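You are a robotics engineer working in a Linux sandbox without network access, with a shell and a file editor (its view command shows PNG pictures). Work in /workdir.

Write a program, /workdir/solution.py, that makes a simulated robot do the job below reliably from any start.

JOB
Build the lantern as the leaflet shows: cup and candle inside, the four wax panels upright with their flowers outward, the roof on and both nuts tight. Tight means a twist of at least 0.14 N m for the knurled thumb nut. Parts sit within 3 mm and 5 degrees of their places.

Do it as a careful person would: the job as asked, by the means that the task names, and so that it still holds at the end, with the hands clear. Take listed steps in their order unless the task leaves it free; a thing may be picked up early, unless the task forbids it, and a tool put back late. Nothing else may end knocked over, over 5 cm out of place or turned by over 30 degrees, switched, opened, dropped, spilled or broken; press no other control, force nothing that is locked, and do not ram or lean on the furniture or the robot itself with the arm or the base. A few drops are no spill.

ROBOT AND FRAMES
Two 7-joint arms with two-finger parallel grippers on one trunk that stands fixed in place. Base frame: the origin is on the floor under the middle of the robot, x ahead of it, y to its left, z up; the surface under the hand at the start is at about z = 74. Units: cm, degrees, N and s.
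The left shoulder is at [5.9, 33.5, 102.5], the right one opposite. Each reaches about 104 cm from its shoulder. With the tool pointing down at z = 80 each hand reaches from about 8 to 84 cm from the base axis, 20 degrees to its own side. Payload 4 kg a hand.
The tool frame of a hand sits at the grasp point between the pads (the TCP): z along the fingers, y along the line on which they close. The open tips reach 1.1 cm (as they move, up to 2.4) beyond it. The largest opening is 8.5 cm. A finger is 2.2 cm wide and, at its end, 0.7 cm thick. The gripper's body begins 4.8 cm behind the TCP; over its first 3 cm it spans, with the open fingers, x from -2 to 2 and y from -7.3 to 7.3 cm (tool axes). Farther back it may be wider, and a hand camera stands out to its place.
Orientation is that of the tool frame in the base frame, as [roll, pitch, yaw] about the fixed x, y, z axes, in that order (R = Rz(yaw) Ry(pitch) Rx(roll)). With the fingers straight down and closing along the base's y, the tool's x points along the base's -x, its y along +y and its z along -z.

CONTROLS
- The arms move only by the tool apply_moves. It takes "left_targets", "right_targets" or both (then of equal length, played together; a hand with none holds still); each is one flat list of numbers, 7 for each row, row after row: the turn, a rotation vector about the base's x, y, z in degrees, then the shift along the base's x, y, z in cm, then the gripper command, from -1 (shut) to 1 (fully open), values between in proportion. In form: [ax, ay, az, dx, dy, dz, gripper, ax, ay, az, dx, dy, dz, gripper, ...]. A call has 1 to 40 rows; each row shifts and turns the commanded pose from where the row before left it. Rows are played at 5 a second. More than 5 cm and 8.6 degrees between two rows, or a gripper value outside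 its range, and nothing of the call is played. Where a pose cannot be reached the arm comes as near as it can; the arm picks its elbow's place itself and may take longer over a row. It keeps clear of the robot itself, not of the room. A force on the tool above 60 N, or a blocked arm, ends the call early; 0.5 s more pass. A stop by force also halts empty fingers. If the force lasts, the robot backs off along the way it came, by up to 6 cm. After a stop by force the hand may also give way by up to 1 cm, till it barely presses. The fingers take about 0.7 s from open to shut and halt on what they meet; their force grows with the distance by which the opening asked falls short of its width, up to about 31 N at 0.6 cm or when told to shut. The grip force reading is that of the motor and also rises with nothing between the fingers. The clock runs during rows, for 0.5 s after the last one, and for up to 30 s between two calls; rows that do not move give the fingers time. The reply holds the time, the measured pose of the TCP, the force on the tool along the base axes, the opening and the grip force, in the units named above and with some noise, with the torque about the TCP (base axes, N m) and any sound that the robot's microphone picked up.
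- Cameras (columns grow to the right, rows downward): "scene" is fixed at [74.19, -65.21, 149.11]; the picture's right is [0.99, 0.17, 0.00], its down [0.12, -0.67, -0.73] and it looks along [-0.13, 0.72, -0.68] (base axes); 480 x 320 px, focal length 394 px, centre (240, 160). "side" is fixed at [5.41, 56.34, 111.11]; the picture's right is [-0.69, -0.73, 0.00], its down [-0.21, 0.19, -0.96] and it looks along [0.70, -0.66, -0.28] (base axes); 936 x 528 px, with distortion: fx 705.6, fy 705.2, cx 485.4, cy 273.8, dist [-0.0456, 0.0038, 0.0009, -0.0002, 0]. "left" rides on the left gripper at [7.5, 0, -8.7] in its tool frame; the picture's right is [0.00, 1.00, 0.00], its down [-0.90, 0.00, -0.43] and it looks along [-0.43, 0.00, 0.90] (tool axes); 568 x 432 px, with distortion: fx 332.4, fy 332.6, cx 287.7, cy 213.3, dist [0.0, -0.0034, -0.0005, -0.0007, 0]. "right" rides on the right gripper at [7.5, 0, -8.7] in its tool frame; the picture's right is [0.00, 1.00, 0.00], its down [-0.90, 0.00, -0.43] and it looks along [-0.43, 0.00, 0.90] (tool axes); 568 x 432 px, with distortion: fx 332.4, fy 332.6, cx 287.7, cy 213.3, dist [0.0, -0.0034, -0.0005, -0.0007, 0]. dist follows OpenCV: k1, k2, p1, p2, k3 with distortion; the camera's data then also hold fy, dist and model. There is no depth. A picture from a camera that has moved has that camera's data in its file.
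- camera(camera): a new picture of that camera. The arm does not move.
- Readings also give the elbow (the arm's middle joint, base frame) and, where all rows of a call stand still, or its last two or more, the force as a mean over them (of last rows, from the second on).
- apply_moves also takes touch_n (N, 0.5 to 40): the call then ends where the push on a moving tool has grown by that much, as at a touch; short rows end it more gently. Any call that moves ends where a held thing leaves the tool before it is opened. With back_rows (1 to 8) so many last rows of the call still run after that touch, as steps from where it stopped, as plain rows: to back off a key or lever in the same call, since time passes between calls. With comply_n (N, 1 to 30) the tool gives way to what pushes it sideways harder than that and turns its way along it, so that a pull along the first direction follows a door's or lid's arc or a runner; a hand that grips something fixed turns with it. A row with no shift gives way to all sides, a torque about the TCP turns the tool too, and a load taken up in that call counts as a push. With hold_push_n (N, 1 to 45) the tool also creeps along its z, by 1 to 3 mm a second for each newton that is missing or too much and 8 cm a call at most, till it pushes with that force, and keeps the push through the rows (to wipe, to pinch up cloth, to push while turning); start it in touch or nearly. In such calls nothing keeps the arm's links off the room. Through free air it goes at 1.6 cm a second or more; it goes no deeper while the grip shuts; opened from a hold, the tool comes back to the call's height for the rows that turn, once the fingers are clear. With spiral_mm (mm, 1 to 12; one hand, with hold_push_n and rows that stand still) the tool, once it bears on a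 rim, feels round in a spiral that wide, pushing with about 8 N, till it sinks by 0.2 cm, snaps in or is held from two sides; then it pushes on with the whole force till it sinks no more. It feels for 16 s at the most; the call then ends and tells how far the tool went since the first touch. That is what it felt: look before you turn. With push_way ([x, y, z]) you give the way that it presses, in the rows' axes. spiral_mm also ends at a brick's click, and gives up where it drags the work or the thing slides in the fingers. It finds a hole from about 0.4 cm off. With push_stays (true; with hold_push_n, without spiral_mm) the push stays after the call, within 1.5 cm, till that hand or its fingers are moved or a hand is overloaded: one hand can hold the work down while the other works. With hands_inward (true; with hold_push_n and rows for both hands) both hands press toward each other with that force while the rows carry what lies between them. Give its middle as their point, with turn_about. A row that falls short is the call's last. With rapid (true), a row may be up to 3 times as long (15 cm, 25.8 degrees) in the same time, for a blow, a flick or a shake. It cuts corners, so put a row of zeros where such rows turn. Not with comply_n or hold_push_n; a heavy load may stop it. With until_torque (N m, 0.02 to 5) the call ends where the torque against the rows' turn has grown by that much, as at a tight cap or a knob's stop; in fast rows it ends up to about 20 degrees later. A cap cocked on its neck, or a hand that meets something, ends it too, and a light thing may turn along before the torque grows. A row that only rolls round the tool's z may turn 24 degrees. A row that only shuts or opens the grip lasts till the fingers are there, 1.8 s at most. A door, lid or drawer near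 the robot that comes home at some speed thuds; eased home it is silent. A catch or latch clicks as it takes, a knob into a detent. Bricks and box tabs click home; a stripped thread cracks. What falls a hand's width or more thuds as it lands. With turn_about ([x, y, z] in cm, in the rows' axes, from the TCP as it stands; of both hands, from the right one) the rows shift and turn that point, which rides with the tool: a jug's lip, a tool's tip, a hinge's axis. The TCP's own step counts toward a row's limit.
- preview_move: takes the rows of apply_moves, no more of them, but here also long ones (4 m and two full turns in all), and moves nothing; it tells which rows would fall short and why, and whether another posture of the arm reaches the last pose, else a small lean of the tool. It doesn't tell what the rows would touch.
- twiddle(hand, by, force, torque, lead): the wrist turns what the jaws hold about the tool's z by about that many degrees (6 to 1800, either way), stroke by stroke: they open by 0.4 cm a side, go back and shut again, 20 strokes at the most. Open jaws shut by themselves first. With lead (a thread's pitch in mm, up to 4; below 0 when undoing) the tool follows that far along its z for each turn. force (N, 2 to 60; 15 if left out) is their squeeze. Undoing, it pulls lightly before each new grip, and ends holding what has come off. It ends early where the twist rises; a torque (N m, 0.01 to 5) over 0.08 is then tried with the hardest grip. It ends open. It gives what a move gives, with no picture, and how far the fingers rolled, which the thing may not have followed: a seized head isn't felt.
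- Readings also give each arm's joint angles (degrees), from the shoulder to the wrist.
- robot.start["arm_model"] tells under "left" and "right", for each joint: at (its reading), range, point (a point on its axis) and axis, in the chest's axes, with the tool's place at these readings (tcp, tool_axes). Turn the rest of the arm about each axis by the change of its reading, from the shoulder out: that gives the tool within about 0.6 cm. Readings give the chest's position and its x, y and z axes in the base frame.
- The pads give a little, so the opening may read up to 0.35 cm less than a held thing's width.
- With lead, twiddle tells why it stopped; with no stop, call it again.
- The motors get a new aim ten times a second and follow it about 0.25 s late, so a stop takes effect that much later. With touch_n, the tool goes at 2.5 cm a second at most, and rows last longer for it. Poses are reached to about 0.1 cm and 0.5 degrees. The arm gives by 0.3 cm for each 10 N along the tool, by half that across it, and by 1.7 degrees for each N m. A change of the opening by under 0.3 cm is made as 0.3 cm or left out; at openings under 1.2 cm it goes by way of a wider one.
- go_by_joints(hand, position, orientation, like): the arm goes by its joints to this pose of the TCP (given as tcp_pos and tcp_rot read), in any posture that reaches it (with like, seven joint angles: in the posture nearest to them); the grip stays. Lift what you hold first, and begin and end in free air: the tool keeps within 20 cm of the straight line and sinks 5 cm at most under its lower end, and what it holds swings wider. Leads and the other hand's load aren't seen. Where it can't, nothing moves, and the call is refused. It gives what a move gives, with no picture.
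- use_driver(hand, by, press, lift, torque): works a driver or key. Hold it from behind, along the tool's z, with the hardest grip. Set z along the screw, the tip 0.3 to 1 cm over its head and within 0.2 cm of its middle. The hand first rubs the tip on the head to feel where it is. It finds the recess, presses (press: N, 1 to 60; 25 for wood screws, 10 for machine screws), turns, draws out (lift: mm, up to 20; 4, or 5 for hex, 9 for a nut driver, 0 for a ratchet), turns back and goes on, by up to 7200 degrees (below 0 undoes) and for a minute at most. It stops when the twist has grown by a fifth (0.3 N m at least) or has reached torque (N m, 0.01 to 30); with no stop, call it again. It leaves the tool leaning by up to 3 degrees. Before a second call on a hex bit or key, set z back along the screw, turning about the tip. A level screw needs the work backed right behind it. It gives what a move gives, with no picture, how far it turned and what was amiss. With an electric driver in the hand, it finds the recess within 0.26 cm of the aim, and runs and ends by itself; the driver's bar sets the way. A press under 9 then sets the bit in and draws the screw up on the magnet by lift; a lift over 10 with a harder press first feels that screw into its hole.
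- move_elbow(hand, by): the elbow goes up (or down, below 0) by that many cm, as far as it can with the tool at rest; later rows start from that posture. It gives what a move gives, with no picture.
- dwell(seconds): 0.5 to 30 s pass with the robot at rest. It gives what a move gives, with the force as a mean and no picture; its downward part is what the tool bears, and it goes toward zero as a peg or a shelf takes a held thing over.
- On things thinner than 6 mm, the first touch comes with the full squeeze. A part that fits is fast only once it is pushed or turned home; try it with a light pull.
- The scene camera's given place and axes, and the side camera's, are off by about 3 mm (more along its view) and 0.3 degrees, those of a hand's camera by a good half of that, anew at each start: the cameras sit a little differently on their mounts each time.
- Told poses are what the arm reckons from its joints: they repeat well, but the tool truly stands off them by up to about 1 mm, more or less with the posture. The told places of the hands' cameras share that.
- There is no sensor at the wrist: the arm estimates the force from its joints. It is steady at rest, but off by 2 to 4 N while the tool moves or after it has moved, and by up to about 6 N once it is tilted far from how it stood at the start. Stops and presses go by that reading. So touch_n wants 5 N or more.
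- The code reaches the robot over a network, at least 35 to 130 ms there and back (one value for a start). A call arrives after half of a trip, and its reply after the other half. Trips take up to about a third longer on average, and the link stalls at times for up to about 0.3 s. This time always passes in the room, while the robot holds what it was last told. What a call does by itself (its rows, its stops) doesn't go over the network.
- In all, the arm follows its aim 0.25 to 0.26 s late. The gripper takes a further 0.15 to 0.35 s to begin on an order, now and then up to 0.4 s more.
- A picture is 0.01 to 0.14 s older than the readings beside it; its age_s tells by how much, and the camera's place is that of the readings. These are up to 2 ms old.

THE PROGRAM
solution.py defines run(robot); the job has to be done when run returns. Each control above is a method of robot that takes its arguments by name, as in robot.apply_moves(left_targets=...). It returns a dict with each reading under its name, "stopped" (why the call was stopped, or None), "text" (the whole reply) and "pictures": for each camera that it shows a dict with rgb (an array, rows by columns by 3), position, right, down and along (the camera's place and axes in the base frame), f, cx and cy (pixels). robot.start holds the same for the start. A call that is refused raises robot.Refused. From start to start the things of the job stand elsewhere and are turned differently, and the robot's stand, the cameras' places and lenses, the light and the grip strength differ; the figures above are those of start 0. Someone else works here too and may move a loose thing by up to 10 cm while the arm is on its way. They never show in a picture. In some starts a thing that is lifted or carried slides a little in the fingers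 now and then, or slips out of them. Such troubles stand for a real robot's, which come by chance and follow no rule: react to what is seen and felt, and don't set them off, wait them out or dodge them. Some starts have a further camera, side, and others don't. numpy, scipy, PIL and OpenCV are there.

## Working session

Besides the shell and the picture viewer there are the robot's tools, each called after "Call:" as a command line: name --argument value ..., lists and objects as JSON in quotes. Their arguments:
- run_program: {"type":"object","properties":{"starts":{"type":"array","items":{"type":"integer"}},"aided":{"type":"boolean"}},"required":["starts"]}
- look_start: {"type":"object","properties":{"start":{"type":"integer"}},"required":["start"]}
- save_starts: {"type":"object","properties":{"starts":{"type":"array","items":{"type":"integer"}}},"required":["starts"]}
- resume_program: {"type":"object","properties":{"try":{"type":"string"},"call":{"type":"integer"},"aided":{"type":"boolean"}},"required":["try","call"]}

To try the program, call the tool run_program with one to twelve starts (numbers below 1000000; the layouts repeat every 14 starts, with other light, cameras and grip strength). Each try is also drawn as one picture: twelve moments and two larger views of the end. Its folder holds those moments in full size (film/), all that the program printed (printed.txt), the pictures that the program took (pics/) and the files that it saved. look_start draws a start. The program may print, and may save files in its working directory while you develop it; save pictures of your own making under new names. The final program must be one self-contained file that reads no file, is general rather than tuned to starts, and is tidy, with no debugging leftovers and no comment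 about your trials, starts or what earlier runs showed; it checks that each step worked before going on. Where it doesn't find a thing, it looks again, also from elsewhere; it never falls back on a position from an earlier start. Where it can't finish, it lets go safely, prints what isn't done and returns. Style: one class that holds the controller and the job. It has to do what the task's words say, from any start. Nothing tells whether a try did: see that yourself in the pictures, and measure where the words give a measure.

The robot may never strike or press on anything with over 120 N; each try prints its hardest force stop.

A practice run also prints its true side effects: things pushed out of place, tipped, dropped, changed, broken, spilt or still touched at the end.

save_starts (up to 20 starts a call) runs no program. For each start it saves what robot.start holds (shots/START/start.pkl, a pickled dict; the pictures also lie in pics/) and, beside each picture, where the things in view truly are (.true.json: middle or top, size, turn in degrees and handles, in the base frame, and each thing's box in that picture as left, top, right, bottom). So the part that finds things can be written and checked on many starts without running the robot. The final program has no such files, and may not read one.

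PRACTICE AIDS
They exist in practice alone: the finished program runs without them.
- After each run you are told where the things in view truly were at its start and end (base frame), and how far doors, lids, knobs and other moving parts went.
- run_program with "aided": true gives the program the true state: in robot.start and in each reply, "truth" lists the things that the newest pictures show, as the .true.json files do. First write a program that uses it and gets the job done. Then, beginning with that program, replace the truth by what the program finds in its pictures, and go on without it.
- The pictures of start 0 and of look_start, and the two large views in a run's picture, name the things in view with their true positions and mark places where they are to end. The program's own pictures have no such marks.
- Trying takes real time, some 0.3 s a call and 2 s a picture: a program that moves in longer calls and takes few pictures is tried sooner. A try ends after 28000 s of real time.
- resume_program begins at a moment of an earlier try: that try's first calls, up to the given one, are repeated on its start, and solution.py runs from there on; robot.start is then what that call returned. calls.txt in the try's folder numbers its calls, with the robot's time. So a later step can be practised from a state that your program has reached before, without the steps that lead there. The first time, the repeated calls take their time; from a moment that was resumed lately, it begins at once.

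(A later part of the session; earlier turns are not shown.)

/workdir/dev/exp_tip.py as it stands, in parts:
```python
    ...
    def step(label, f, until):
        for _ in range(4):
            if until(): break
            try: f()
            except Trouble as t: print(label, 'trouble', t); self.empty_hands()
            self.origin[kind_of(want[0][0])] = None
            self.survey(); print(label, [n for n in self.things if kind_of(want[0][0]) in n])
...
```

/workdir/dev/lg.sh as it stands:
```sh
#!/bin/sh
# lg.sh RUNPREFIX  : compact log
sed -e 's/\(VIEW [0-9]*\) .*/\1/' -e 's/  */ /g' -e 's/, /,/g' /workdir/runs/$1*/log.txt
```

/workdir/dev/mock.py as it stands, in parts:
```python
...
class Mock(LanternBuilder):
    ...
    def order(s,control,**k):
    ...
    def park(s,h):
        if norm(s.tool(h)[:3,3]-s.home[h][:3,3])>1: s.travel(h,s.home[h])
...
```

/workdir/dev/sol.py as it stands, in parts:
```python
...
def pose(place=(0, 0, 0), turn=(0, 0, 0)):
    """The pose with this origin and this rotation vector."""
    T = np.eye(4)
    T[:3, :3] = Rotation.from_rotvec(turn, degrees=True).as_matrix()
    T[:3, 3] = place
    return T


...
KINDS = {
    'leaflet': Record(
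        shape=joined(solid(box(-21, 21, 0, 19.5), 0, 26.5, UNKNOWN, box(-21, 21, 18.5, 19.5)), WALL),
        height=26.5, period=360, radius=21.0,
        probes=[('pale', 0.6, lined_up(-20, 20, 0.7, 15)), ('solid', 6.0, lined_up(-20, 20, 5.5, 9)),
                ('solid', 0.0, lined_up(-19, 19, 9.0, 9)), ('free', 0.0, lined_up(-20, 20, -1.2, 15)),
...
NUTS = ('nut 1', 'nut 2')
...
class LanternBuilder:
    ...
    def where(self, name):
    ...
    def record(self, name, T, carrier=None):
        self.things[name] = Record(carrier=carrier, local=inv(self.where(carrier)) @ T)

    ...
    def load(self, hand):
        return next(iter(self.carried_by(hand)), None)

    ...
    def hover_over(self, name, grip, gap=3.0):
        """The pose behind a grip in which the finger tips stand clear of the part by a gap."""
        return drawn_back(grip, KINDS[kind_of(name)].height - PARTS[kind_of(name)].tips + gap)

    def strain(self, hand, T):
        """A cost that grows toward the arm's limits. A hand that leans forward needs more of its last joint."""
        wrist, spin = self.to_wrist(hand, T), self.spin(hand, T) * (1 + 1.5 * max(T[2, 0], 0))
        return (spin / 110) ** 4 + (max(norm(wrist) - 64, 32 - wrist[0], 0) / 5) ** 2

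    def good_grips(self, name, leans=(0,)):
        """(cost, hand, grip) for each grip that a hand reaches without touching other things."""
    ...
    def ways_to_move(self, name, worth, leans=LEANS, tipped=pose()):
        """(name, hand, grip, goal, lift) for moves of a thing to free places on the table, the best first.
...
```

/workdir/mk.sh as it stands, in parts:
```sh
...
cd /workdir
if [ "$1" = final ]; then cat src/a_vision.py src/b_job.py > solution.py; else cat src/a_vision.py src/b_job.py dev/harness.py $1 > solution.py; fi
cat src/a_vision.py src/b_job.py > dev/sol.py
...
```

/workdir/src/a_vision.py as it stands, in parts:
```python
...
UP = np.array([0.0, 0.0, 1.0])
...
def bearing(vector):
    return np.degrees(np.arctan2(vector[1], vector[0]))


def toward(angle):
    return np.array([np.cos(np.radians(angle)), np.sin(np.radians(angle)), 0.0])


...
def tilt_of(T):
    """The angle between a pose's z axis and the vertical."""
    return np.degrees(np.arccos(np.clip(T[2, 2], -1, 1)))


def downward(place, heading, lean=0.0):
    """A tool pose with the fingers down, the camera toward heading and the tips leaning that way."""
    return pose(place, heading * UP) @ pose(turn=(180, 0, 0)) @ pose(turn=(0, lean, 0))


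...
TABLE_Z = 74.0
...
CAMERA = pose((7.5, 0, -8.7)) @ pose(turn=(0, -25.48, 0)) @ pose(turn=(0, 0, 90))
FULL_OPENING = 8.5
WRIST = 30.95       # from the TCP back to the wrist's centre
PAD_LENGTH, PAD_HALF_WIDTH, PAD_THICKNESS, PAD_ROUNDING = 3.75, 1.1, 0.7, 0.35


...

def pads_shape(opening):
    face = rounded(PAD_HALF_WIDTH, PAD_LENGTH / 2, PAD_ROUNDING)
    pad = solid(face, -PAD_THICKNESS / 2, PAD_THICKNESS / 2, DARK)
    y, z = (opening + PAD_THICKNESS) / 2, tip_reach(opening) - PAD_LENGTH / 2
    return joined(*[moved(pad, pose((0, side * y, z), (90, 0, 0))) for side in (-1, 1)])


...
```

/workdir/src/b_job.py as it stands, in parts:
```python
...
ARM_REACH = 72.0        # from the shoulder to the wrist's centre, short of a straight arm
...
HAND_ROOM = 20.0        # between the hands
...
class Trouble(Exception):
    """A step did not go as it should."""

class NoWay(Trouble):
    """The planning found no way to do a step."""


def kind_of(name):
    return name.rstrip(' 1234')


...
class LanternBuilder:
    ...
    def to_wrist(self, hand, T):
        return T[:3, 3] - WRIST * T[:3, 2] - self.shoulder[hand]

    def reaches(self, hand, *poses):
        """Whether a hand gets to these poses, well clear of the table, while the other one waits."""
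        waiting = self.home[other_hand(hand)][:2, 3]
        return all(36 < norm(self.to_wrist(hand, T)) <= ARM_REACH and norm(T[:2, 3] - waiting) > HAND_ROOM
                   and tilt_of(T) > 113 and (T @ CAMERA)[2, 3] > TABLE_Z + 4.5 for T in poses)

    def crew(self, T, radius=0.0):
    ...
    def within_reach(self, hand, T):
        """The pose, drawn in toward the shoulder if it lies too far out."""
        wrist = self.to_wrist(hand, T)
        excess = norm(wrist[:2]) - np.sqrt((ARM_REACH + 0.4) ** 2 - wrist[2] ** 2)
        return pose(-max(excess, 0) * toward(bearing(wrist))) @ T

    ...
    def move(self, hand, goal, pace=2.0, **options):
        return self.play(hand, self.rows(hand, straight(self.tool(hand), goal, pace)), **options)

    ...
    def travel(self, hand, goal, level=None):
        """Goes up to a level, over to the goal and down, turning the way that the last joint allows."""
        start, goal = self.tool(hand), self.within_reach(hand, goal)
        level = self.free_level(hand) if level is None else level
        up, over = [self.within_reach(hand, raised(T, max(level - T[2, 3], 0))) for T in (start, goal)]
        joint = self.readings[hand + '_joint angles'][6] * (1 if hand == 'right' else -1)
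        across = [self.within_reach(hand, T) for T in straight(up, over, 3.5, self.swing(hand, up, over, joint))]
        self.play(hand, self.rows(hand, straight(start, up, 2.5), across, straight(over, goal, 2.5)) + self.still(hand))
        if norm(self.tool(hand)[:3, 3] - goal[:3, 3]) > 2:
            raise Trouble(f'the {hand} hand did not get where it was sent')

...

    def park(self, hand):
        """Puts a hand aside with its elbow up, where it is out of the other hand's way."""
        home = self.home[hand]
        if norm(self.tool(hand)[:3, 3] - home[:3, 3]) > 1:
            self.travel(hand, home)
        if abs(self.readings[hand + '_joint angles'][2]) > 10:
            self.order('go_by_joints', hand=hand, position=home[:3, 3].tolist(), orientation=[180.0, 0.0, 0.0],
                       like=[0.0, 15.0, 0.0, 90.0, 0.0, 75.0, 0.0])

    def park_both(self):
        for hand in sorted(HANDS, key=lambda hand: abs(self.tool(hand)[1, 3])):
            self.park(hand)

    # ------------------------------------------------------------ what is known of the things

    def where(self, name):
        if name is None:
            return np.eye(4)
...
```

```bash
cd /workdir && python - <<'E'
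import pickle,numpy as np
s=pickle.load(open('shots/0/start.pkl','rb'))
m=s['arm_model']['right']
for k,v in m.items(): print(k,v)
E
dev/lg.sh 034_start6 | grep -v "fit " | grep -B14 "Traceback" | cut -c1-320; grep -c "out of reach" runs/0{19,20,25,27}*/log.txt 2>/dev/null | grep -v ":0"
```

```text
at [-9.72, 30.13, -44.41, 81.21, 21.16, 77.22, 144.5]
range [[-175.0, 175.0], [-126.0, 126.0], [-175.0, 175.0], [2.0, 145.0], [-175.0, 175.0], [-117.0, 117.0], [-175.0, 175.0]]
point [[6.0, -33.0, -12.84], [5.91, -33.53, 0.0], [16.21, -35.94, 18.2], [26.32, -37.21, 36.61], [42.57, -24.91, 32.21], [50.97, -18.91, 29.85], [50.95, -18.91, 13.11]]
axis [[0.0, 0.0, 1.0], [0.1689, 0.9856, 0.0], [-0.4948, 0.0848, -0.8649], [-0.4759, 0.8063, 0.3512], [-0.7942, -0.5655, 0.2222], [-0.5802, 0.8145, -0.0007], [0.0005, 0.0012, 1.0]]
slides [False, False, False, False, False, False, False]
tcp [50.95, -18.93, -1.1]
tool_axes [[-1.0, 0.0007, 0.0005], [0.0007, 1.0, -0.0012], [-0.0005, -0.0012, -1.0]]
 #197 apply r n4 t481.9 p[55.67,-25.32,77.02] r[179.9,-55.0,70.6] F[4.2,-2.4,-0.5] w3.65 g0.1 J3,7 -49.1,118.6 
 #198 apply r n1 t482.6 p[55.78,-25.03,76.82] r[179.9,-55.0,70.6] F[3.7,-2.9,-0.4] w3.65 g0.0 J3,7 -49.2,118.6 
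 #199 apply r n1 t483.4 p[55.97,-24.78,76.59] r[179.9,-55.0,70.5] F[3.7,-3.2,-2.0] w3.65 g0.1 J3,7 -49.2,118.5 
 #200 apply r n1 t484.8 p[55.97,-24.79,76.6] r[179.9,-55.0,70.6] F[4.0,-2.9,-1.2] w2.03 g38.4 J3,7 -49.2,118.5 
 > set_down right <[ 54.16 -17.16 75.03] y-79.2 t90.0> 11.50
 #201 apply r n26 t490.8 p[56.61,-16.67,88.12] r[180.0,34.4,11.1] F[1.4,-1.4,-2.1] w2.03 g37.3 J3,7 -4.0,-6.7 L<[ 54.08 -17.17 86.5 ] y-78.6 t89.4>
 #202 apply r n28 t497.0 p[56.71,-16.63,76.73] r[-179.8,35.1,10.8] F[1.5,-2.3,8.2] w2.03 g38.0 J3,7 -3.7,-6.3 L<[ 54.15 -17.11 75.14] y-79.4 t89.9>
 > let_go right fake
 #203 apply r n1 t498.8 p[56.7,-16.64,76.73] r[-179.8,35.1,10.8] F[3.1,-1.7,-1.0] w3.65 g0.1 J3,7 -3.7,-6.3 
 #204 apply r n5 t500.3 p[57.89,-16.48,79.73] r[-179.8,35.1,10.8] F[0.7,-2.4,-1.1] w3.65 g0.0 J3,7 -3.5,-6.3 
 > survey
 #205 apply r n14 t501.7 p[57.32,-16.73,86.29] r[179.9,34.5,10.1] F[1.0,-2.1,-1.1] w3.65 g0.1 J3,7 0.3,-6.1 
 TEXT right hand out of reach,approached as far as the arm can: row 4 (row 4: joint 6 at its end (1 is at the shoulder); short by 2.2 cm and 1.0 degrees)
 ! survey: the right hand did not get where it was sent
Traceback (most recent call last):
```

```bash
cd /workdir && python - <<'E'
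p='src/a_vision.py'; s=open(p).read()
s=s.replace('''WRIST = 30.95       # from the TCP back to the wrist's centre
''','''WRIST = 30.95       # from the TCP back to the wrist's centre
UPPER_ARM, FOREARM = 42.1, 31.4
''')
s=s.replace('''def pads_shape(opening):''','''def wrist_bend(wrist, tool):
    """The angle between the hand and the forearm, with the elbow up and the wrist so far from the shoulder."""
    reach = norm(wrist)
    rise = np.arcsin(wrist[2] / reach) - np.arccos((reach ** 2 + FOREARM ** 2 - UPPER_ARM ** 2) / (2 * reach * FOREARM))
    return np.degrees(np.arccos(tool[:3, 2] @ (np.cos(rise) * toward(bearing(wrist)) + np.sin(rise) * UP)))


def pads_shape(opening):''')
open(p,'w').write(s)
p='src/b_job.py'; s=open(p).read()
s=s.replace('''        return all(36 < norm(self.to_wrist(hand, T)) <= ARM_REACH and norm(T[:2, 3] - waiting) > HAND_ROOM
                   and tilt_of(T) > 113 and (T @ CAMERA)[2, 3] > TABLE_Z + 4.5 for T in poses)
''','''        return all(36 < norm(wrist := self.to_wrist(hand, T)) <= ARM_REACH and norm(T[:2, 3] - waiting) > HAND_ROOM
                   and tilt_of(T) > 113 and (T @ CAMERA)[2, 3] > TABLE_Z + 4.5 and wrist_bend(wrist, T) < 108
                   for T in poses)
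''')
s=s.replace('''class NoWay(Trouble):
    """The planning found no way to do a step."""
''','''class NoWay(Trouble):
    """The planning found no way to do a step."""


class FellShort(Trouble):
    """An arm came to the end of its reach or of a joint."""
''')
s=s.replace("raise Trouble(f'the {hand} hand did not get where it was sent')","raise FellShort(f'the {hand} hand did not get where it was sent')")
old=s[s.index("    def park(self, hand):"):s.index("    def park_both(self):")]
new='''    def park(self, hand):
        """Puts a hand aside with its elbow up, where it is out of the other hand's way."""
        def away():
            return norm(self.tool(hand)[:3, 3] - home[:3, 3]) > 1

        home = self.home[hand]
        try:
            if away():
                self.travel(hand, home)
        except FellShort:
            tool = self.tool(hand)
            self.move(hand, self.within_reach(hand, downward((*tool[:2, 3], home[2, 3]), bearing(tool[:3, 0]))))
        if away() or np.abs(self.readings[hand + '_joint angles'][::2]).max() > 10:
            self.order('go_by_joints', hand=hand, position=home[:3, 3].tolist(), orientation=[180.0, 0.0, 0.0],
                       like=[0.0, 15.0, 0.0, 90.0, 0.0, 75.0, 0.0])

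'''
s=s.replace(old,new)
open(p,'w').write(s)
E
awk 'length>120' src/*.py; ./mk.sh dev/exp_tip.py; dev/lg.sh 034_start2 | grep -B8 "no longer" | head -12 | cut -c1-250; dev/lg.sh 034_start6 | grep -B6 "no longer" | head -8 | cut -c1-250; cd dev; timeout 250 python mock3.py 1 60 | cut -c1-200 & timeout 250 python mock.py | cut -c1-20; wait
```

```text
1752 solution.py
 > tip fake
 > shift fake fn fn
 > pick left fake <[58.75 28.44 76.58] y-60.0 t55.0>
 #27 apply r n23 t72.8 p[46.95,-33.42,103.95] r[180.0,0.1,0.2] F[-1.9,-0.2,1.7] w8.5 g0.0 J3,7 -4.0,-0.1 
 #28 apply l n21 t77.6 p[56.92,31.41,79.06] r[180.0,-55.1,-59.8] F[-1.1,0.2,0.0] w8.5 g0.2 J3,7 -49.5,121.7 
 #29 apply l n1 t78.9 p[56.91,31.4,79.07] r[180.0,-55.1,-59.8] F[-1.2,0.1,0.0] w3.67 g0.1 J3,7 -49.5,121.7 
 #30 VIEW 10
 fit fake sup 0.00 n 57 d [0. 0. 0.] r [0. 0. 0.] -> <[59.54 27.07 74. ] y-0.0 t0.0>
 ! pick: the fake is no longer where it was
 ! shift: the fake is no longer where it was
 ! tip: the fake is no longer where it was
 > shift fake fn fn
 > pick right fake <[ 63.86 -20.01 76.58] y44.0 t55.0>
 #139 apply r n25 t345.8 p[61.34,-22.31,79.04] r[-180.0,-54.8,44.0] F[3.7,-1.5,-0.5] w8.53 g0.2 J3,7 -57.9,83.0 
 #140 apply r n1 t347.3 p[61.33,-22.3,79.04] r[-180.0,-54.8,44.1] F[3.8,-1.4,-0.5] w3.68 g0.1 J3,7 -57.9,82.9 
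 #141 VIEW 52
 fit fake sup 0.00 n 55 d [0. 0. 0.] r [ 0. -0. 0.] -> <[ 64.99 -18.92 74. ] y14.0 t0.0>
 ! pick: the fake is no longer where it was
 ! shift: the fake is no longer where it was
0 ok 2.0 frame:l ->[
1 ok 2.0 frame:l ->[
2 ok 1.8 cup:l s0 ca
3 ok 2.0 frame:r ->[
4 ok 2.1 frame:l ->[
5 ok 1.0 cup:r ->[ 7
6 ok 0.8 cup:r s0 ca
7 ok 1.6 frame:l ->[
8 ok 1.6 frame:l ->[
9 ok 2.2 frame:r ->[
10 ok 1.4 frame:l ->
11 ok 1.2 frame:l ->
12 ok 1.6 frame:l ->
13 ok 1.0 cup:r ->[6
10 toppled nut [74. 14.] -129 gapF 3.3 there is no way to put the toppled nut 1 where it is needed  {}
7 leaning nut [74. 17.] 125 gapF 3.5 there is no way to put the leaning nut 1 where it is needed  {}
10 upturned nut [77. 13.] -84 gapF 4.9 there is no way to put the upturned nut 1 where it is needed  {}
11 toppled candle [69. -3.] 13 gapF 4.6 there is no way to put the toppled candle where it is needed  {}
3 toppled candle [70.  3.] -44 gapF 4.2 there is no way to put the toppled candle where it is needed  {}
```

Call:
run_program --starts '[2,6,9,13]' --aided true

```text
start 2: the program ran to its end; ended at 609 s after 272 calls; force stops 0; side effects: none; picture: runs/035_start2/film.png
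truly, at the start (base frame, cm): lantern frame middle [56.0, 0.9, 79.0], turned 135.0 degrees; candle cup middle [62.3, 18.0, 75.1], turned 93.0 degrees; votive candle middle [54.0, -15.1, 76.7], turned 150.0 degrees; flower wax panel middle [39.8, 2.4, 78.2], turned -39.0 degrees; flower wax panel middle [42.8, 6.2, 78.2], turned -39.0 degrees; flower wax panel middle [45.8, 9.9, 78.2], turned -39.0 degrees; flower wax panel middle [48.8, 13.7, 78.2], turned -39.0 degrees; lantern roof middle [70.8, -4.2, 76.3], turned -139.0 degrees; knurled thumb nut middle [59.5, 26.9, 74.8], turned 136.0 degrees; knurled thumb nut middle [65.1, 5.2, 74.8], turned 59.0 degrees; slotted panel block middle [44.3, 8.0, 75.0], turned -39.0 degrees
truly, at the end (base frame, cm): lantern frame middle [56.0, 0.9, 79.0], turned 135.0 degrees; candle cup middle [62.3, 18.0, 75.1], turned 93.0 degrees; votive candle middle [54.0, -15.1, 76.7], turned 150.0 degrees; flower wax panel middle [39.8, 2.4, 78.2], turned -39.0 degrees; flower wax panel middle [42.8, 6.2, 78.2], turned -39.0 degrees; flower wax panel middle [45.8, 9.9, 78.2], turned -39.0 degrees; flower wax panel middle [48.8, 13.7, 78.2], turned -39.0 degrees; lantern roof middle [70.8, -4.2, 76.3], turned -139.0 degrees; knurled thumb nut middle [62.0, 29.2, 75.0], turned 52.0 degrees; knurled thumb nut middle [65.1, 5.2, 74.8], turned 59.0 degrees; slotted panel block middle [44.3, 8.0, 75.0], turned -39.0 degrees
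lay ['nut 1', 'toppled nut 2']
up ['nut 1', 'toppled nut 2']
up ['nut 1', 'toppled nut 2']
up ['nut 1', 'toppled nut 2']
up ['nut 1', 'toppled nut 2']
up ['candle']

start 6: the program ran to its end; ended at 1421 s after 617 calls; force stops 0; side effects: none; picture: runs/035_start6/film.png
truly, at the start (base frame, cm): lantern frame middle [59.8, 3.0, 79.0], turned -142.0 degrees; candle cup middle [70.6, -33.9, 75.1], turned 144.0 degrees; votive candle middle [55.1, -9.6, 76.7], turned 21.0 degrees; flower wax panel middle [46.4, 7.8, 78.2], turned -37.0 degrees; flower wax panel middle [49.3, 11.7, 78.2], turned -37.0 degrees; flower wax panel middle [52.2, 15.5, 78.2], turned -37.0 degrees; flower wax panel middle [55.0, 19.4, 78.2], turned -37.0 degrees; lantern roof middle [74.1, -11.3, 76.3], turned -90.0 degrees; knurled thumb nut middle [52.6, -15.1, 74.8], turned -120.0 degrees; knurled thumb nut middle [66.5, -23.7, 74.8], turned -75.0 degrees; slotted panel block middle [50.7, 13.6, 75.0], turned -37.0 degrees; lantern leaflet middle [78.9, 19.3, 87.3], turned -45.0 degrees
truly, at the end (base frame, cm): lantern frame middle [59.8, 3.0, 79.0], turned -142.0 degrees; candle cup middle [70.6, -33.9, 75.1], turned 144.0 degrees; votive candle middle [57.0, -16.9, 76.7], turned 65.0 degrees; flower wax panel middle [46.4, 7.8, 78.2], turned -37.0 degrees; flower wax panel middle [49.3, 11.7, 78.2], turned -37.0 degrees; flower wax panel middle [52.2, 15.5, 78.2], turned -37.0 degrees; flower wax panel middle [55.0, 19.4, 78.2], turned -37.0 degrees; lantern roof middle [74.1, -11.3, 76.3], turned -90.0 degrees; knurled thumb nut middle [34.0, 7.0, 74.8], turned 119.0 degrees; knurled thumb nut middle [66.5, -23.7, 74.8], turned -75.0 degrees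; slotted panel block middle [50.7, 13.6, 75.0], turned -37.0 degrees; lantern leaflet middle [78.9, 19.3, 87.3], turned -45.0 degrees
lay ['nut 1', 'nut 2']
lay ['nut 1', 'toppled nut 2']
up ['nut 1', 'toppled nut 2']
up ['nut 1', 'nut 2']
lay ['candle']
lay ['toppled candle']
up ['toppled candle']
up ['toppled candle']
up ['toppled candle']
up ['candle']

start 9: the program ran to its end; ended at 814 s after 351 calls; force stops 0; side effects: none; picture: runs/035_start9/film.png
truly, at the start (base frame, cm): lantern frame middle [61.0, -22.5, 79.0], turned -133.0 degrees; candle cup middle [59.9, -6.6, 75.1], turned 62.0 degrees; votive candle middle [63.1, 6.4, 76.7], turned 1.0 degrees; flower wax panel middle [39.1, 11.1, 78.2], turned -73.0 degrees; flower wax panel middle [43.7, 12.5, 78.2], turned -73.0 degrees; flower wax panel middle [48.3, 13.8, 78.2], turned -73.0 degrees; flower wax panel middle [52.9, 15.2, 78.2], turned -73.0 degrees; lantern roof middle [74.9, -14.1, 76.3], turned -110.0 degrees; knurled thumb nut middle [64.9, -0.5, 74.8], turned 128.0 degrees; knurled thumb nut middle [54.4, -3.7, 74.8], turned 168.0 degrees; slotted panel block middle [46.0, 13.2, 75.0], turned -73.0 degrees; lantern leaflet middle [80.1, 18.0, 87.3], turned -39.0 degrees
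truly, at the end (base frame, cm): lantern frame middle [44.5, -6.6, 79.0], turned -145.0 degrees; candle cup middle [59.9, -6.6, 75.1], turned 62.0 degrees; votive candle middle [66.0, -35.1, 76.7], turned 33.0 degrees; flower wax panel middle [39.1, 11.1, 78.2], turned -73.0 degrees; flower wax panel middle [43.7, 12.5, 78.2], turned -73.0 degrees; flower wax panel middle [48.3, 13.8, 78.2], turned -73.0 degrees; flower wax panel middle [52.9, 15.2, 78.2], turned -73.0 degrees; lantern roof middle [74.9, -14.1, 76.3], turned -110.0 degrees; knurled thumb nut middle [63.1, -19.1, 74.8], turned -87.0 degrees; knurled thumb nut middle [65.0, -28.0, 74.8], turned 175.0 degrees; slotted panel block middle [46.0, 13.2, 75.0], turned -73.0 degrees; lantern leaflet middle [80.1, 18.0, 87.3], turned -39.0 degrees
lay trouble the fake is no longer where it was
lay ['nut 1', 'nut 2']
lay ['nut 1', 'nut 2']
lay ['nut 1', 'toppled nut 2']
up ['nut 1', 'toppled nut 2']
up trouble the left hand did not get where it was sent
up ['nut 1', 'toppled nut 2']
up ['nut 1', 'nut 2']
lay ['toppled candle']
up ['toppled candle']
up ['candle']

start 13: the program ran to its end; ended at 998 s after 406 calls; force stops 0; side effects: none; picture: runs/035_start13/film.png
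truly, at the start (base frame, cm): lantern frame middle [56.1, -13.9, 79.0], turned 39.0 degrees; candle cup middle [72.4, -7.3, 75.1], turned 3.0 degrees; votive candle middle [61.3, -1.6, 76.7], turned 10.0 degrees; flower wax panel middle [40.0, 3.4, 78.2], turned -56.0 degrees; flower wax panel middle [44.0, 6.0, 78.2], turned -56.0 degrees; flower wax panel middle [48.0, 8.7, 78.2], turned -56.0 degrees; flower wax panel middle [52.0, 11.4, 78.2], turned -56.0 degrees; lantern roof middle [74.1, -21.6, 76.3], turned 131.0 degrees; knurled thumb nut middle [70.9, 12.7, 74.8], turned -162.0 degrees; knurled thumb nut middle [48.6, 25.9, 74.8], turned 2.0 degrees; slotted panel block middle [46.0, 7.4, 75.0], turned -56.0 degrees
truly, at the end (base frame, cm): lantern frame middle [56.1, -13.9, 79.0], turned 39.0 degrees; candle cup middle [72.4, -7.3, 75.1], turned 3.0 degrees; votive candle middle [67.0, 19.7, 75.8], turned -27.0 degrees; flower wax panel middle [40.0, 3.4, 78.2], turned -56.0 degrees; flower wax panel middle [44.0, 6.0, 78.2], turned -56.0 degrees; flower wax panel middle [48.0, 8.7, 78.2], turned -56.0 degrees; flower wax panel middle [52.0, 11.4, 78.2], turned -56.0 degrees; lantern roof middle [74.1, -21.6, 76.3], turned 131.0 degrees; knurled thumb nut middle [70.9, 12.7, 74.8], turned -162.0 degrees; knurled thumb nut middle [57.0, 24.1, 74.8], turned 168.0 degrees; lantern leaflet middle [82.6, 24.5, 87.3], turned -50.0 degrees; slotted panel block middle [46.0, 7.4, 75.0], turned -56.0 degrees
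lay ['nut 1', 'nut 2']
lay ['nut 1', 'toppled nut 2']
up ['nut 1', 'toppled nut 2']
up ['nut 1', 'nut 2']
lay ['candle']
lay ['candle']
lay ['toppled candle']
up ['toppled candle']
up trouble the right hand did not get where it was sent
up ['toppled candle']
up trouble the right hand did not get where it was sent
up ['toppled candle']
up trouble the right hand did not get where it was sent
up ['toppled candle']
```

```bash
cd /workdir && for r in 035_start2 035_start6 035_start9 035_start13; do echo == $r; dev/lg.sh $r | grep -E "^ (> (tip|pick|set_down)|! tip|! set_down|! pick)|POSTURE|TEXT" | grep -v "POSTURE nut sup 0.[89]" | cut -c1-200 | head -44; done
```

```text
== 035_start2
 > tip fake
 > pick left fake <[58.73 28.42 76.58] y-60.0 t55.0>
 > set_down left <[52.15 27. 75.03] y90.0 t90.0> 11.50
 POSTURE toppled nut sup 0.70 <[52.99 27.09 74. ] y-179.4 t0.0>
 > tip toppled nut 2
 > pick left toppled nut 2 <[53.39 27.09 76.6 ] y0.6 t0.0>
 > set_down left <[58. 31. 74.] y-44.4 t0.0> 11.50
 POSTURE toppled nut sup 0.73 <[57.93 31.09 74. ] y-44.0 t0.0>
 > tip toppled nut 2
 > pick left toppled nut 2 <[57.64 31.36 76.6 ] y-14.0 t0.0>
 > set_down left <[58. 32. 74.] y-44.0 t0.0> 1.50
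 POSTURE toppled nut sup 0.70 <[57.99 32.12 74. ] y-42.0 t0.0>
 > tip toppled nut 2
 > pick left toppled nut 2 <[57.69 32.39 76.6 ] y-12.0 t0.0>
 > set_down left <[60. 30. 74.] y-42.0 t0.0> 1.50
 POSTURE toppled nut sup 0.75 <[60.09 30.12 74. ] y-40.5 t0.0>
 POSTURE toppled nut sup 0.75 <[60.09 30.1 74. ] y-41.2 t0.0>
 > tip toppled nut 2
 > pick left toppled nut 2 <[59.79 30.37 76.6 ] y-11.2 t0.0>
 > set_down left <[60. 31. 74.] y-41.2 t0.0> 1.50
 POSTURE toppled nut sup 0.72 <[60.04 31.09 74. ] y-40.0 t0.0>
 > tip toppled nut 2
 > pick left toppled nut 2 <[59.74 31.35 76.6 ] y20.0 t0.0>
 > set_down left <[62. 29. 74.] y-40.0 t0.0> 1.50
 POSTURE candle sup 0.97 <[ 53.98 -15.06 74. ] y19.0 t0.0>
== 035_start6
 > tip fake
 > pick right fake <[ 52.75 -15.09 76.84] y90.0 t0.0>
 > set_down right <[ 65. -19. 74.] y0.0 t0.0> 1.50
 > tip fake
 > pick right fake <[ 63.93 -20.01 76.58] y44.2 t55.0>
 > set_down right <[41.18 -4.21 75.03] y-75.8 t90.0> 11.50
 POSTURE toppled nut sup 0.79 <[41.91 -3.92 74. ] y-166.1 t0.0>
 POSTURE toppled nut sup 0.79 <[41.92 -3.97 74. ] y-165.9 t0.0>
 > tip toppled nut 2
 > pick left toppled nut 2 <[42.3 -3.87 76.6 ] y-45.9 t0.0>
 > set_down left <[33. 7. 74.] y104.1 t0.0> 11.50
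 POSTURE toppled nut sup 0.77 <[33.25 6.83 74. ] y103.6 t0.0>
 POSTURE toppled nut sup 0.76 <[33.27 6.84 74. ] y103.8 t0.0>
 > tip toppled nut 2
 > pick right toppled nut 2 <[33.65 5.34 76.34] y103.8 t55.0>
 > set_down right <[34.25 6. 74.85] y103.8 t90.0> 11.50
 > tip fake
 > pick right fake <[55.14 -9.72 77.47] y90.0 t0.0>
 > set_down right <[ 60. -10. 74.] y0.0 t0.0> 1.50
 POSTURE candle sup 0.90 <[ 60.06 -10.01 74. ] y26.1 t0.0>
 POSTURE candle sup 0.94 <[ 60.07 -10.02 74. ] y22.3 t0.0>
 > tip fake
 > pick left fake <[ 59.11 -10.42 77.26] y22.3 t55.0>
 > set_down left <[41.06 -6.8 75.8 ] y22.3 t90.0> 11.50
 POSTURE toppled candle sup 0.86 <[43.24 -6.27 74. ] y-157.6 t0.0>
 POSTURE toppled candle sup 0.87 <[43.26 -6.26 74. ] y22.5 t0.0>
 > tip toppled candle
 > pick left toppled candle <[43.07 -6.34 76.92] y-157.5 t0.0>
 > set_down left <[54. -9. 74.] y67.5 t0.0> 1.50
 POSTURE toppled candle sup 0.82 <[54.12 -9.1 74. ] y67.2 t0.0>
 POSTURE toppled candle sup 0.87 <[54.13 -9.1 74. ] y67.2 t0.0>
 > tip toppled candle
 > pick right toppled candle <[53.84 -9.77 76.71] y67.2 t55.0>
 > set_down right <[ 52.68 -12.67 76.1 ] y112.2 t90.0> 11.50
 POSTURE toppled candle sup 0.87 <[50.59 -6.69 74. ] y106.0 t0.0>
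 POSTURE toppled candle sup 0.89 <[50.59 -6.69 74. ] y106.1 t0.0>
 > tip toppled candle
 > pick left toppled candle <[50.64 -6.88 76.92] y-73.9 t0.0>
 > set_down left <[ 57. -11. 74.] y61.1 t0.0> 1.50
 POSTURE toppled candle sup 0.81 <[ 57.08 -11.08 74. ] y60.5 t0.0>
 POSTURE toppled candle sup 0.82 <[ 57.09 -11.06 74. ] y60.6 t0.0>
 > tip toppled candle
 > pick right toppled candle <[ 56.73 -11.69 76.71] y60.6 t55.0>
 > set_down right <[ 56.12 -18.57 76.1 ] y60.6 t90.0> 11.50
== 035_start9
 > pick right frame <[ 60.79 -16.3 82.11] y47.5 t0.0>
 > set_down right <[44. -7. 74.] y33.5 t0.0> 1.50
 > tip fake
 > pick right fake <[54.8 -3.67 76.94] y0.0 t10.0>
 ! pick: the fake is no longer where it was
 ! tip: the fake is no longer where it was
 > tip fake
 > pick right fake <[51.81 1.35 76.94] y24.6 t10.0>
 > set_down right <[ 65. -28. 74.] y-35.4 t0.0> 1.50
 > tip fake
 > pick right fake <[64.14 -1.8 76.58] y61.3 t55.0>
 > set_down right <[ 51.27 -20.44 75.03] y-58.7 t90.0> 11.50
 POSTURE toppled nut sup 0.75 <[ 51.62 -19.48 74. ] y-148.4 t0.0>
 > tip toppled nut 2
 > pick right toppled nut 2 <[ 51.96 -19.27 76.6 ] y1.6 t0.0>
 > set_down right <[ 69. -23. 74.] y-58.4 t0.0> 11.50
 POSTURE toppled nut sup 0.72 <[ 68.54 -23.15 74. ] y-61.1 t0.0>
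 > tip toppled nut 2
 > pick left toppled nut 2 <[ 67.79 -21.79 76.34] y-61.1 t55.0>
 > set_down left <[ 62.9 -15.5 74.85] y-151.1 t90.0> 11.50
 TEXT left hand out of reach,approached as far as the arm can: row 26 (row 26: the arm would meet the other arm; short by 0.8 cm and 5.0 degrees)
 ! set_down: the left hand did not get where it was sent
 ! tip: the left hand did not get where it was sent
 > set_down left <[ 68.53 -23.19 74. ] y-59.9 t0.0> 12.00
 POSTURE toppled nut sup 0.71 <[ 68.77 -23.15 74. ] y-58.4 t0.0>
 > tip toppled nut 2
 > pick left toppled nut 2 <[ 67.96 -21.83 76.34] y-58.4 t55.0>
 > set_down left <[ 62.76 -20. 74.85] y76.6 t90.0> 11.50
 > tip fake
 > pick right fake <[62.66 5.45 77.26] y60.0 t55.0>
 > set_down right <[ 49.9 -20. 75.8] y-90.0 t90.0> 11.50
 POSTURE toppled candle sup 0.85 <[ 52.14 -20.02 74. ] y-179.2 t0.0>
 > tip toppled candle
 > pick right toppled candle <[ 52.46 -20.02 77.02] y0.8 t10.0>
 > set_down right <[ 66. -35. 74.] y-44.2 t0.0> 11.50
 POSTURE toppled candle sup 0.80 <[ 66.07 -34.99 74. ] y-43.8 t0.0>
 > tip toppled candle
 > pick right toppled candle <[ 65.55 -34.49 76.71] y-43.8 t55.0>
 > set_down right <[ 65.96 -33.2 76.1 ] y-88.8 t90.0> 11.50
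 POSTURE candle sup 0.93 <[ 66.01 -35.08 74. ] y-1.2 t0.0>
== 035_start13
 > tip fake
 > pick left fake <[48.6 25.87 76.84] y-0.0 t0.0>
 > set_down left <[66. 22. 74.] y-0.0 t0.0> 1.50
 > tip fake
 > pick left fake <[64.84 23.09 76.58] y-42.0 t55.0>
 > set_down left <[51.17 23.18 75.03] y78.0 t90.0> 11.50
 POSTURE toppled nut sup 0.72 <[52.04 23.01 74. ] y168.6 t0.0>
 > tip toppled nut 2
 > pick left toppled nut 2 <[52.44 22.94 76.6 ] y-41.4 t0.0>
 > set_down left <[54. 25. 74.] y-56.4 t0.0> 11.50
 POSTURE toppled nut sup 0.76 <[53.96 25.01 74. ] y-56.8 t0.0>
 > tip toppled nut 2
 > pick left toppled nut 2 <[53.11 26.31 76.34] y-56.8 t55.0>
 > set_down left <[53.44 25.86 74.85] y-56.8 t90.0> 11.50
 > tip fake
 > pick left fake <[61.3 -1.64 77.47] y30.0 t0.0>
 > set_down left <[69. 2. 74.] y-0.0 t0.0> 1.50
 POSTURE candle sup 0.97 <[69.12 1.97 74. ] y-24.9 t0.0>
 > tip fake
 > pick left nut 2 <[54.16 24.98 76.89] y-15.0 t0.0>
 > set_down left <[57. 24. 74.] y-0.0 t0.0> 1.50
 POSTURE candle sup 0.98 <[69.1 1.98 74. ] y-27.3 t0.0>
 > tip fake
 > pick left fake <[68.06 1.94 77.26] y2.7 t55.0>
 > set_down left <[49.13 24.96 75.8 ] y-117.3 t90.0> 11.50
 POSTURE toppled candle sup 0.90 <[51.12 23.88 74. ] y152.8 t0.0>
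 > tip toppled candle
 > pick left toppled candle <[51.3 23.79 76.92] y-27.2 t0.0>
 > set_down left <[67. 20. 74.] y62.8 t0.0> 11.50
 POSTURE toppled candle sup 0.86 <[67.09 20.04 74. ] y62.2 t0.0>
 > tip toppled candle
 > pick right toppled candle <[66.75 19.4 76.71] y62.2 t55.0>
 > set_down right <[64.59 15.16 76.1 ] y152.2 t90.0> 11.50
 TEXT right hand out of reach,approached as far as the arm can: row 27 (row 27: the arm would meet the other arm; short by 1.3 cm and 6.0 degrees)
 ! set_down: the right hand did not get where it was sent
 ! tip: the right hand did not get where it was sent
 > set_down right <[67.08 20.05 74. ] y63.0 t0.0> 12.00
 POSTURE toppled candle sup 0.84 <[67.14 20.06 74. ] y62.0 t0.0>
 > tip toppled candle
 > pick right toppled candle <[66.8 19.42 76.71] y62.0 t55.0>
 > set_down right <[64.59 15.15 76.1 ] y152.0 t90.0> 11.50
 TEXT right hand out of reach,approached as far as the arm can: row 27 (row 27: the arm would meet the other arm; short by 1.3 cm and 6.0 degrees)
 ! set_down: the right hand did not get where it was sent
 ! tip: the right hand did not get where it was sent
```

```bash
cd /workdir && cat dev/rv.py | head -30; dev/lg.sh 035_start6 | awk '/set_down right <\[ 52.68/{f=1} f&&n<8{print; n++}' | cut -c1-260; cat > dev/t1.py <<'E'
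from mock import *
rng=np.random.default_rng(0); b=Mock(2,rng); b.calibrated={'left','right'}
nm=min(NUTS,key=lambda n:-b.where(n)[1,3]); del b.things[nm]; name='toppled '+nm
for p,y in (((57.93,31.09),-44),((58,31),-44.4),((57.99,32.12),-42),((58,32),-44),((60.04,31.09),-40),((60,31),-41.2)):
    b.record(name,pose((*p,74),y*UP))
    g=list(b.good_grips(name,[55])); tp=KINDS['toppled nut'].tipped
    mv=list(islice(b.ways_to_move(name,lambda T:0,[55],tp),30))
    print(p,y,[(h,round(bearing(G[:3,0])),round(b.strain(h,G),1),round(norm(b.to_wrist(h,G)),1),round(norm(b.to_wrist(h,b.hover_over(name,G))),1)) for _,h,G in g],len(mv))
E
cd dev && python t1.py
```

```text
"""helpers to replay logged views"""
import sys,pickle,json,glob; sys.path.insert(0,'/workdir/dev')
import sol as S
from sol import *
from PIL import Image
np.set_printoptions(suppress=True,linewidth=170,precision=3)
def load(run):
    d=sorted(glob.glob(f'/workdir/runs/{run}*'))[0]
    V=pickle.load(open(d+'/views.pkl','rb'))
    for e in V: e['picture']['rgb']=cv2.imdecode(e['picture']['rgb'],1)
    return V
def tool(e):
    h=e['hand']; T=pose(e['readings'][h+'_tcp_pos']); T[:3,:3]=Rotation.from_euler('xyz',e['readings'][h+'_tcp_rot'],degrees=True).as_matrix(); return T
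def view(e,mount=None):
    return make_view(e['picture'],tool(e),e['mount'].get(e['hand'],np.eye(4)) if mount is None else mount,e['readings'][e['hand']+'_gripper_width'])
def shapes(e,*but): return [moved(KINDS[kind_of(n)].shape,T) for n,T in e['things'].items() if n not in but]
def overlay(v,items,z=2,gain=1.0):
    im=cv2.resize(np.clip(v.rgb*gain,0,255).astype(np.uint8),None,fx=z,fy=z,interpolation=cv2.INTER_CUBIC)
    for shape,around in items:
        l=outline(v,shape,around); e,f=find_edges(v,l,2)
        for p,q,ok in zip(l.pixels,e,f):
            cv2.circle(im,tuple(np.round(((p+.5)*z-.5)*16).astype(int)),16,(0,255,0) if ok and norm(p-q)<.8 else (255,0,0),-1,cv2.LINE_AA,4)
    return im
def crop(im,c,z,w,h):
    u,v=(np.array(c)*z).astype(int); im=np.pad(im,((h,h),(w,w),(0,0))); u=np.clip(u,0,im.shape[1]-2*w); v=np.clip(v,0,im.shape[0]-2*h)
    return im[v+h-h//2:v+h+h//2,u+w-w//2:u+w+w//2]
def sheet(ims,nc,fn='/tmp/a.png',w=1500):
    while len(ims)%nc: ims.append(np.zeros_like(ims[0]))
    im=Image.fromarray(np.vstack([np.hstack(ims[i:i+nc]) for i in range(0,len(ims),nc)]))
    if im.width>w: im=im.resize((w,im.height*w//im.width),Image.LANCZOS)
 > set_down right <[ 52.68 -12.67 76.1 ] y112.2 t90.0> 11.50
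 #470 apply r n24 t1091.0 p[51.78,-10.13,88.41] r[179.7,34.5,112.1] F[-0.3,3.0,0.6] w3.51 g37.5 J3,7 -4.6,49.6 L<[ 52.8 -12.6 87.63] y89.8 t89.4>
 #471 apply r n28 t1096.4 p[51.61,-10.18,78.05] r[179.9,35.4,111.8] F[1.2,1.1,0.8] w3.51 g38.0 J3,7 -2.9,41.8 TOUCH L<[ 52.61 -12.67 77.31] y-53.0 t89.7>
 > let_go right toppled candle
 #472 apply r n1 t1097.6 p[51.5,-10.13,78.04] r[179.9,35.4,111.8] F[1.7,1.9,-0.9] w5.19 g0.0 J3,7 -2.9,41.7 
 #473 apply r n7 t1099.5 p[50.28,-6.94,82.91] r[179.9,35.4,111.8] F[1.6,0.8,-1.9] w5.19 g0.1 J3,7 -4.4,43.8 
 > survey
 #474 apply r n24 t1104.9 p[47.02,-33.59,104.05] r[-179.7,-0.1,0.2] F[-0.1,-1.1,-0.8] w5.19 g0.1 J3,7 12.5,4.8 
(57.93, 31.09) -44 [('left', 46, np.float64(0.9), np.float64(39.5), np.float64(38.4)), ('left', 76, np.float64(6.5), np.float64(53.0), np.float64(53.9)), ('left', 106, np.float64(23.5), np.float64(64.9), np.float64(67.3))] 0
(58, 31) -44.4 [('left', -44, np.float64(0.6), np.float64(37.6), np.float64(36.1)), ('left', 46, np.float64(0.9), np.float64(39.5), np.float64(38.3)), ('left', 76, np.float64(6.4), np.float64(53.0), np.float64(53.9)), ('left', 106, np.float64(23.3), np.float64(64.9), np.float64(67.2))] 30
(57.99, 32.12) -42 [('left', 48, np.float64(1.0), np.float64(40.0), np.float64(38.9)), ('left', 78, np.float64(6.8), np.float64(53.4), np.float64(54.4)), ('left', 108, np.float64(24.3), np.float64(65.3), np.float64(67.6))] 0
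(58, 32) -44 [('left', -44, np.float64(0.7), np.float64(37.9), np.float64(36.5)), ('left', 46, np.float64(0.8), np.float64(39.1), np.float64(37.9)), ('left', 76, np.float64(6.1), np.float64(52.6), np.float64(53.5)), ('left', 106, np.float64(22.6), np.float64(64.6), np.float64(66.9))] 30
(60.04, 31.09) -40 [('left', 50, np.float64(1.3), np.float64(43.1), np.float64(42.2)), ('left', 80, np.float64(7.9), np.float64(56.6), np.float64(57.6))] 0
(60, 31) -41.2 [('left', -41, np.float64(0.5), np.float64(38.0), np.float64(36.1)), ('left', 49, np.float64(1.2), np.float64(42.6), np.float64(41.6)), ('left', 109, np.float64(26.6), np.float64(67.8), np.float64(70.2))] 30
```

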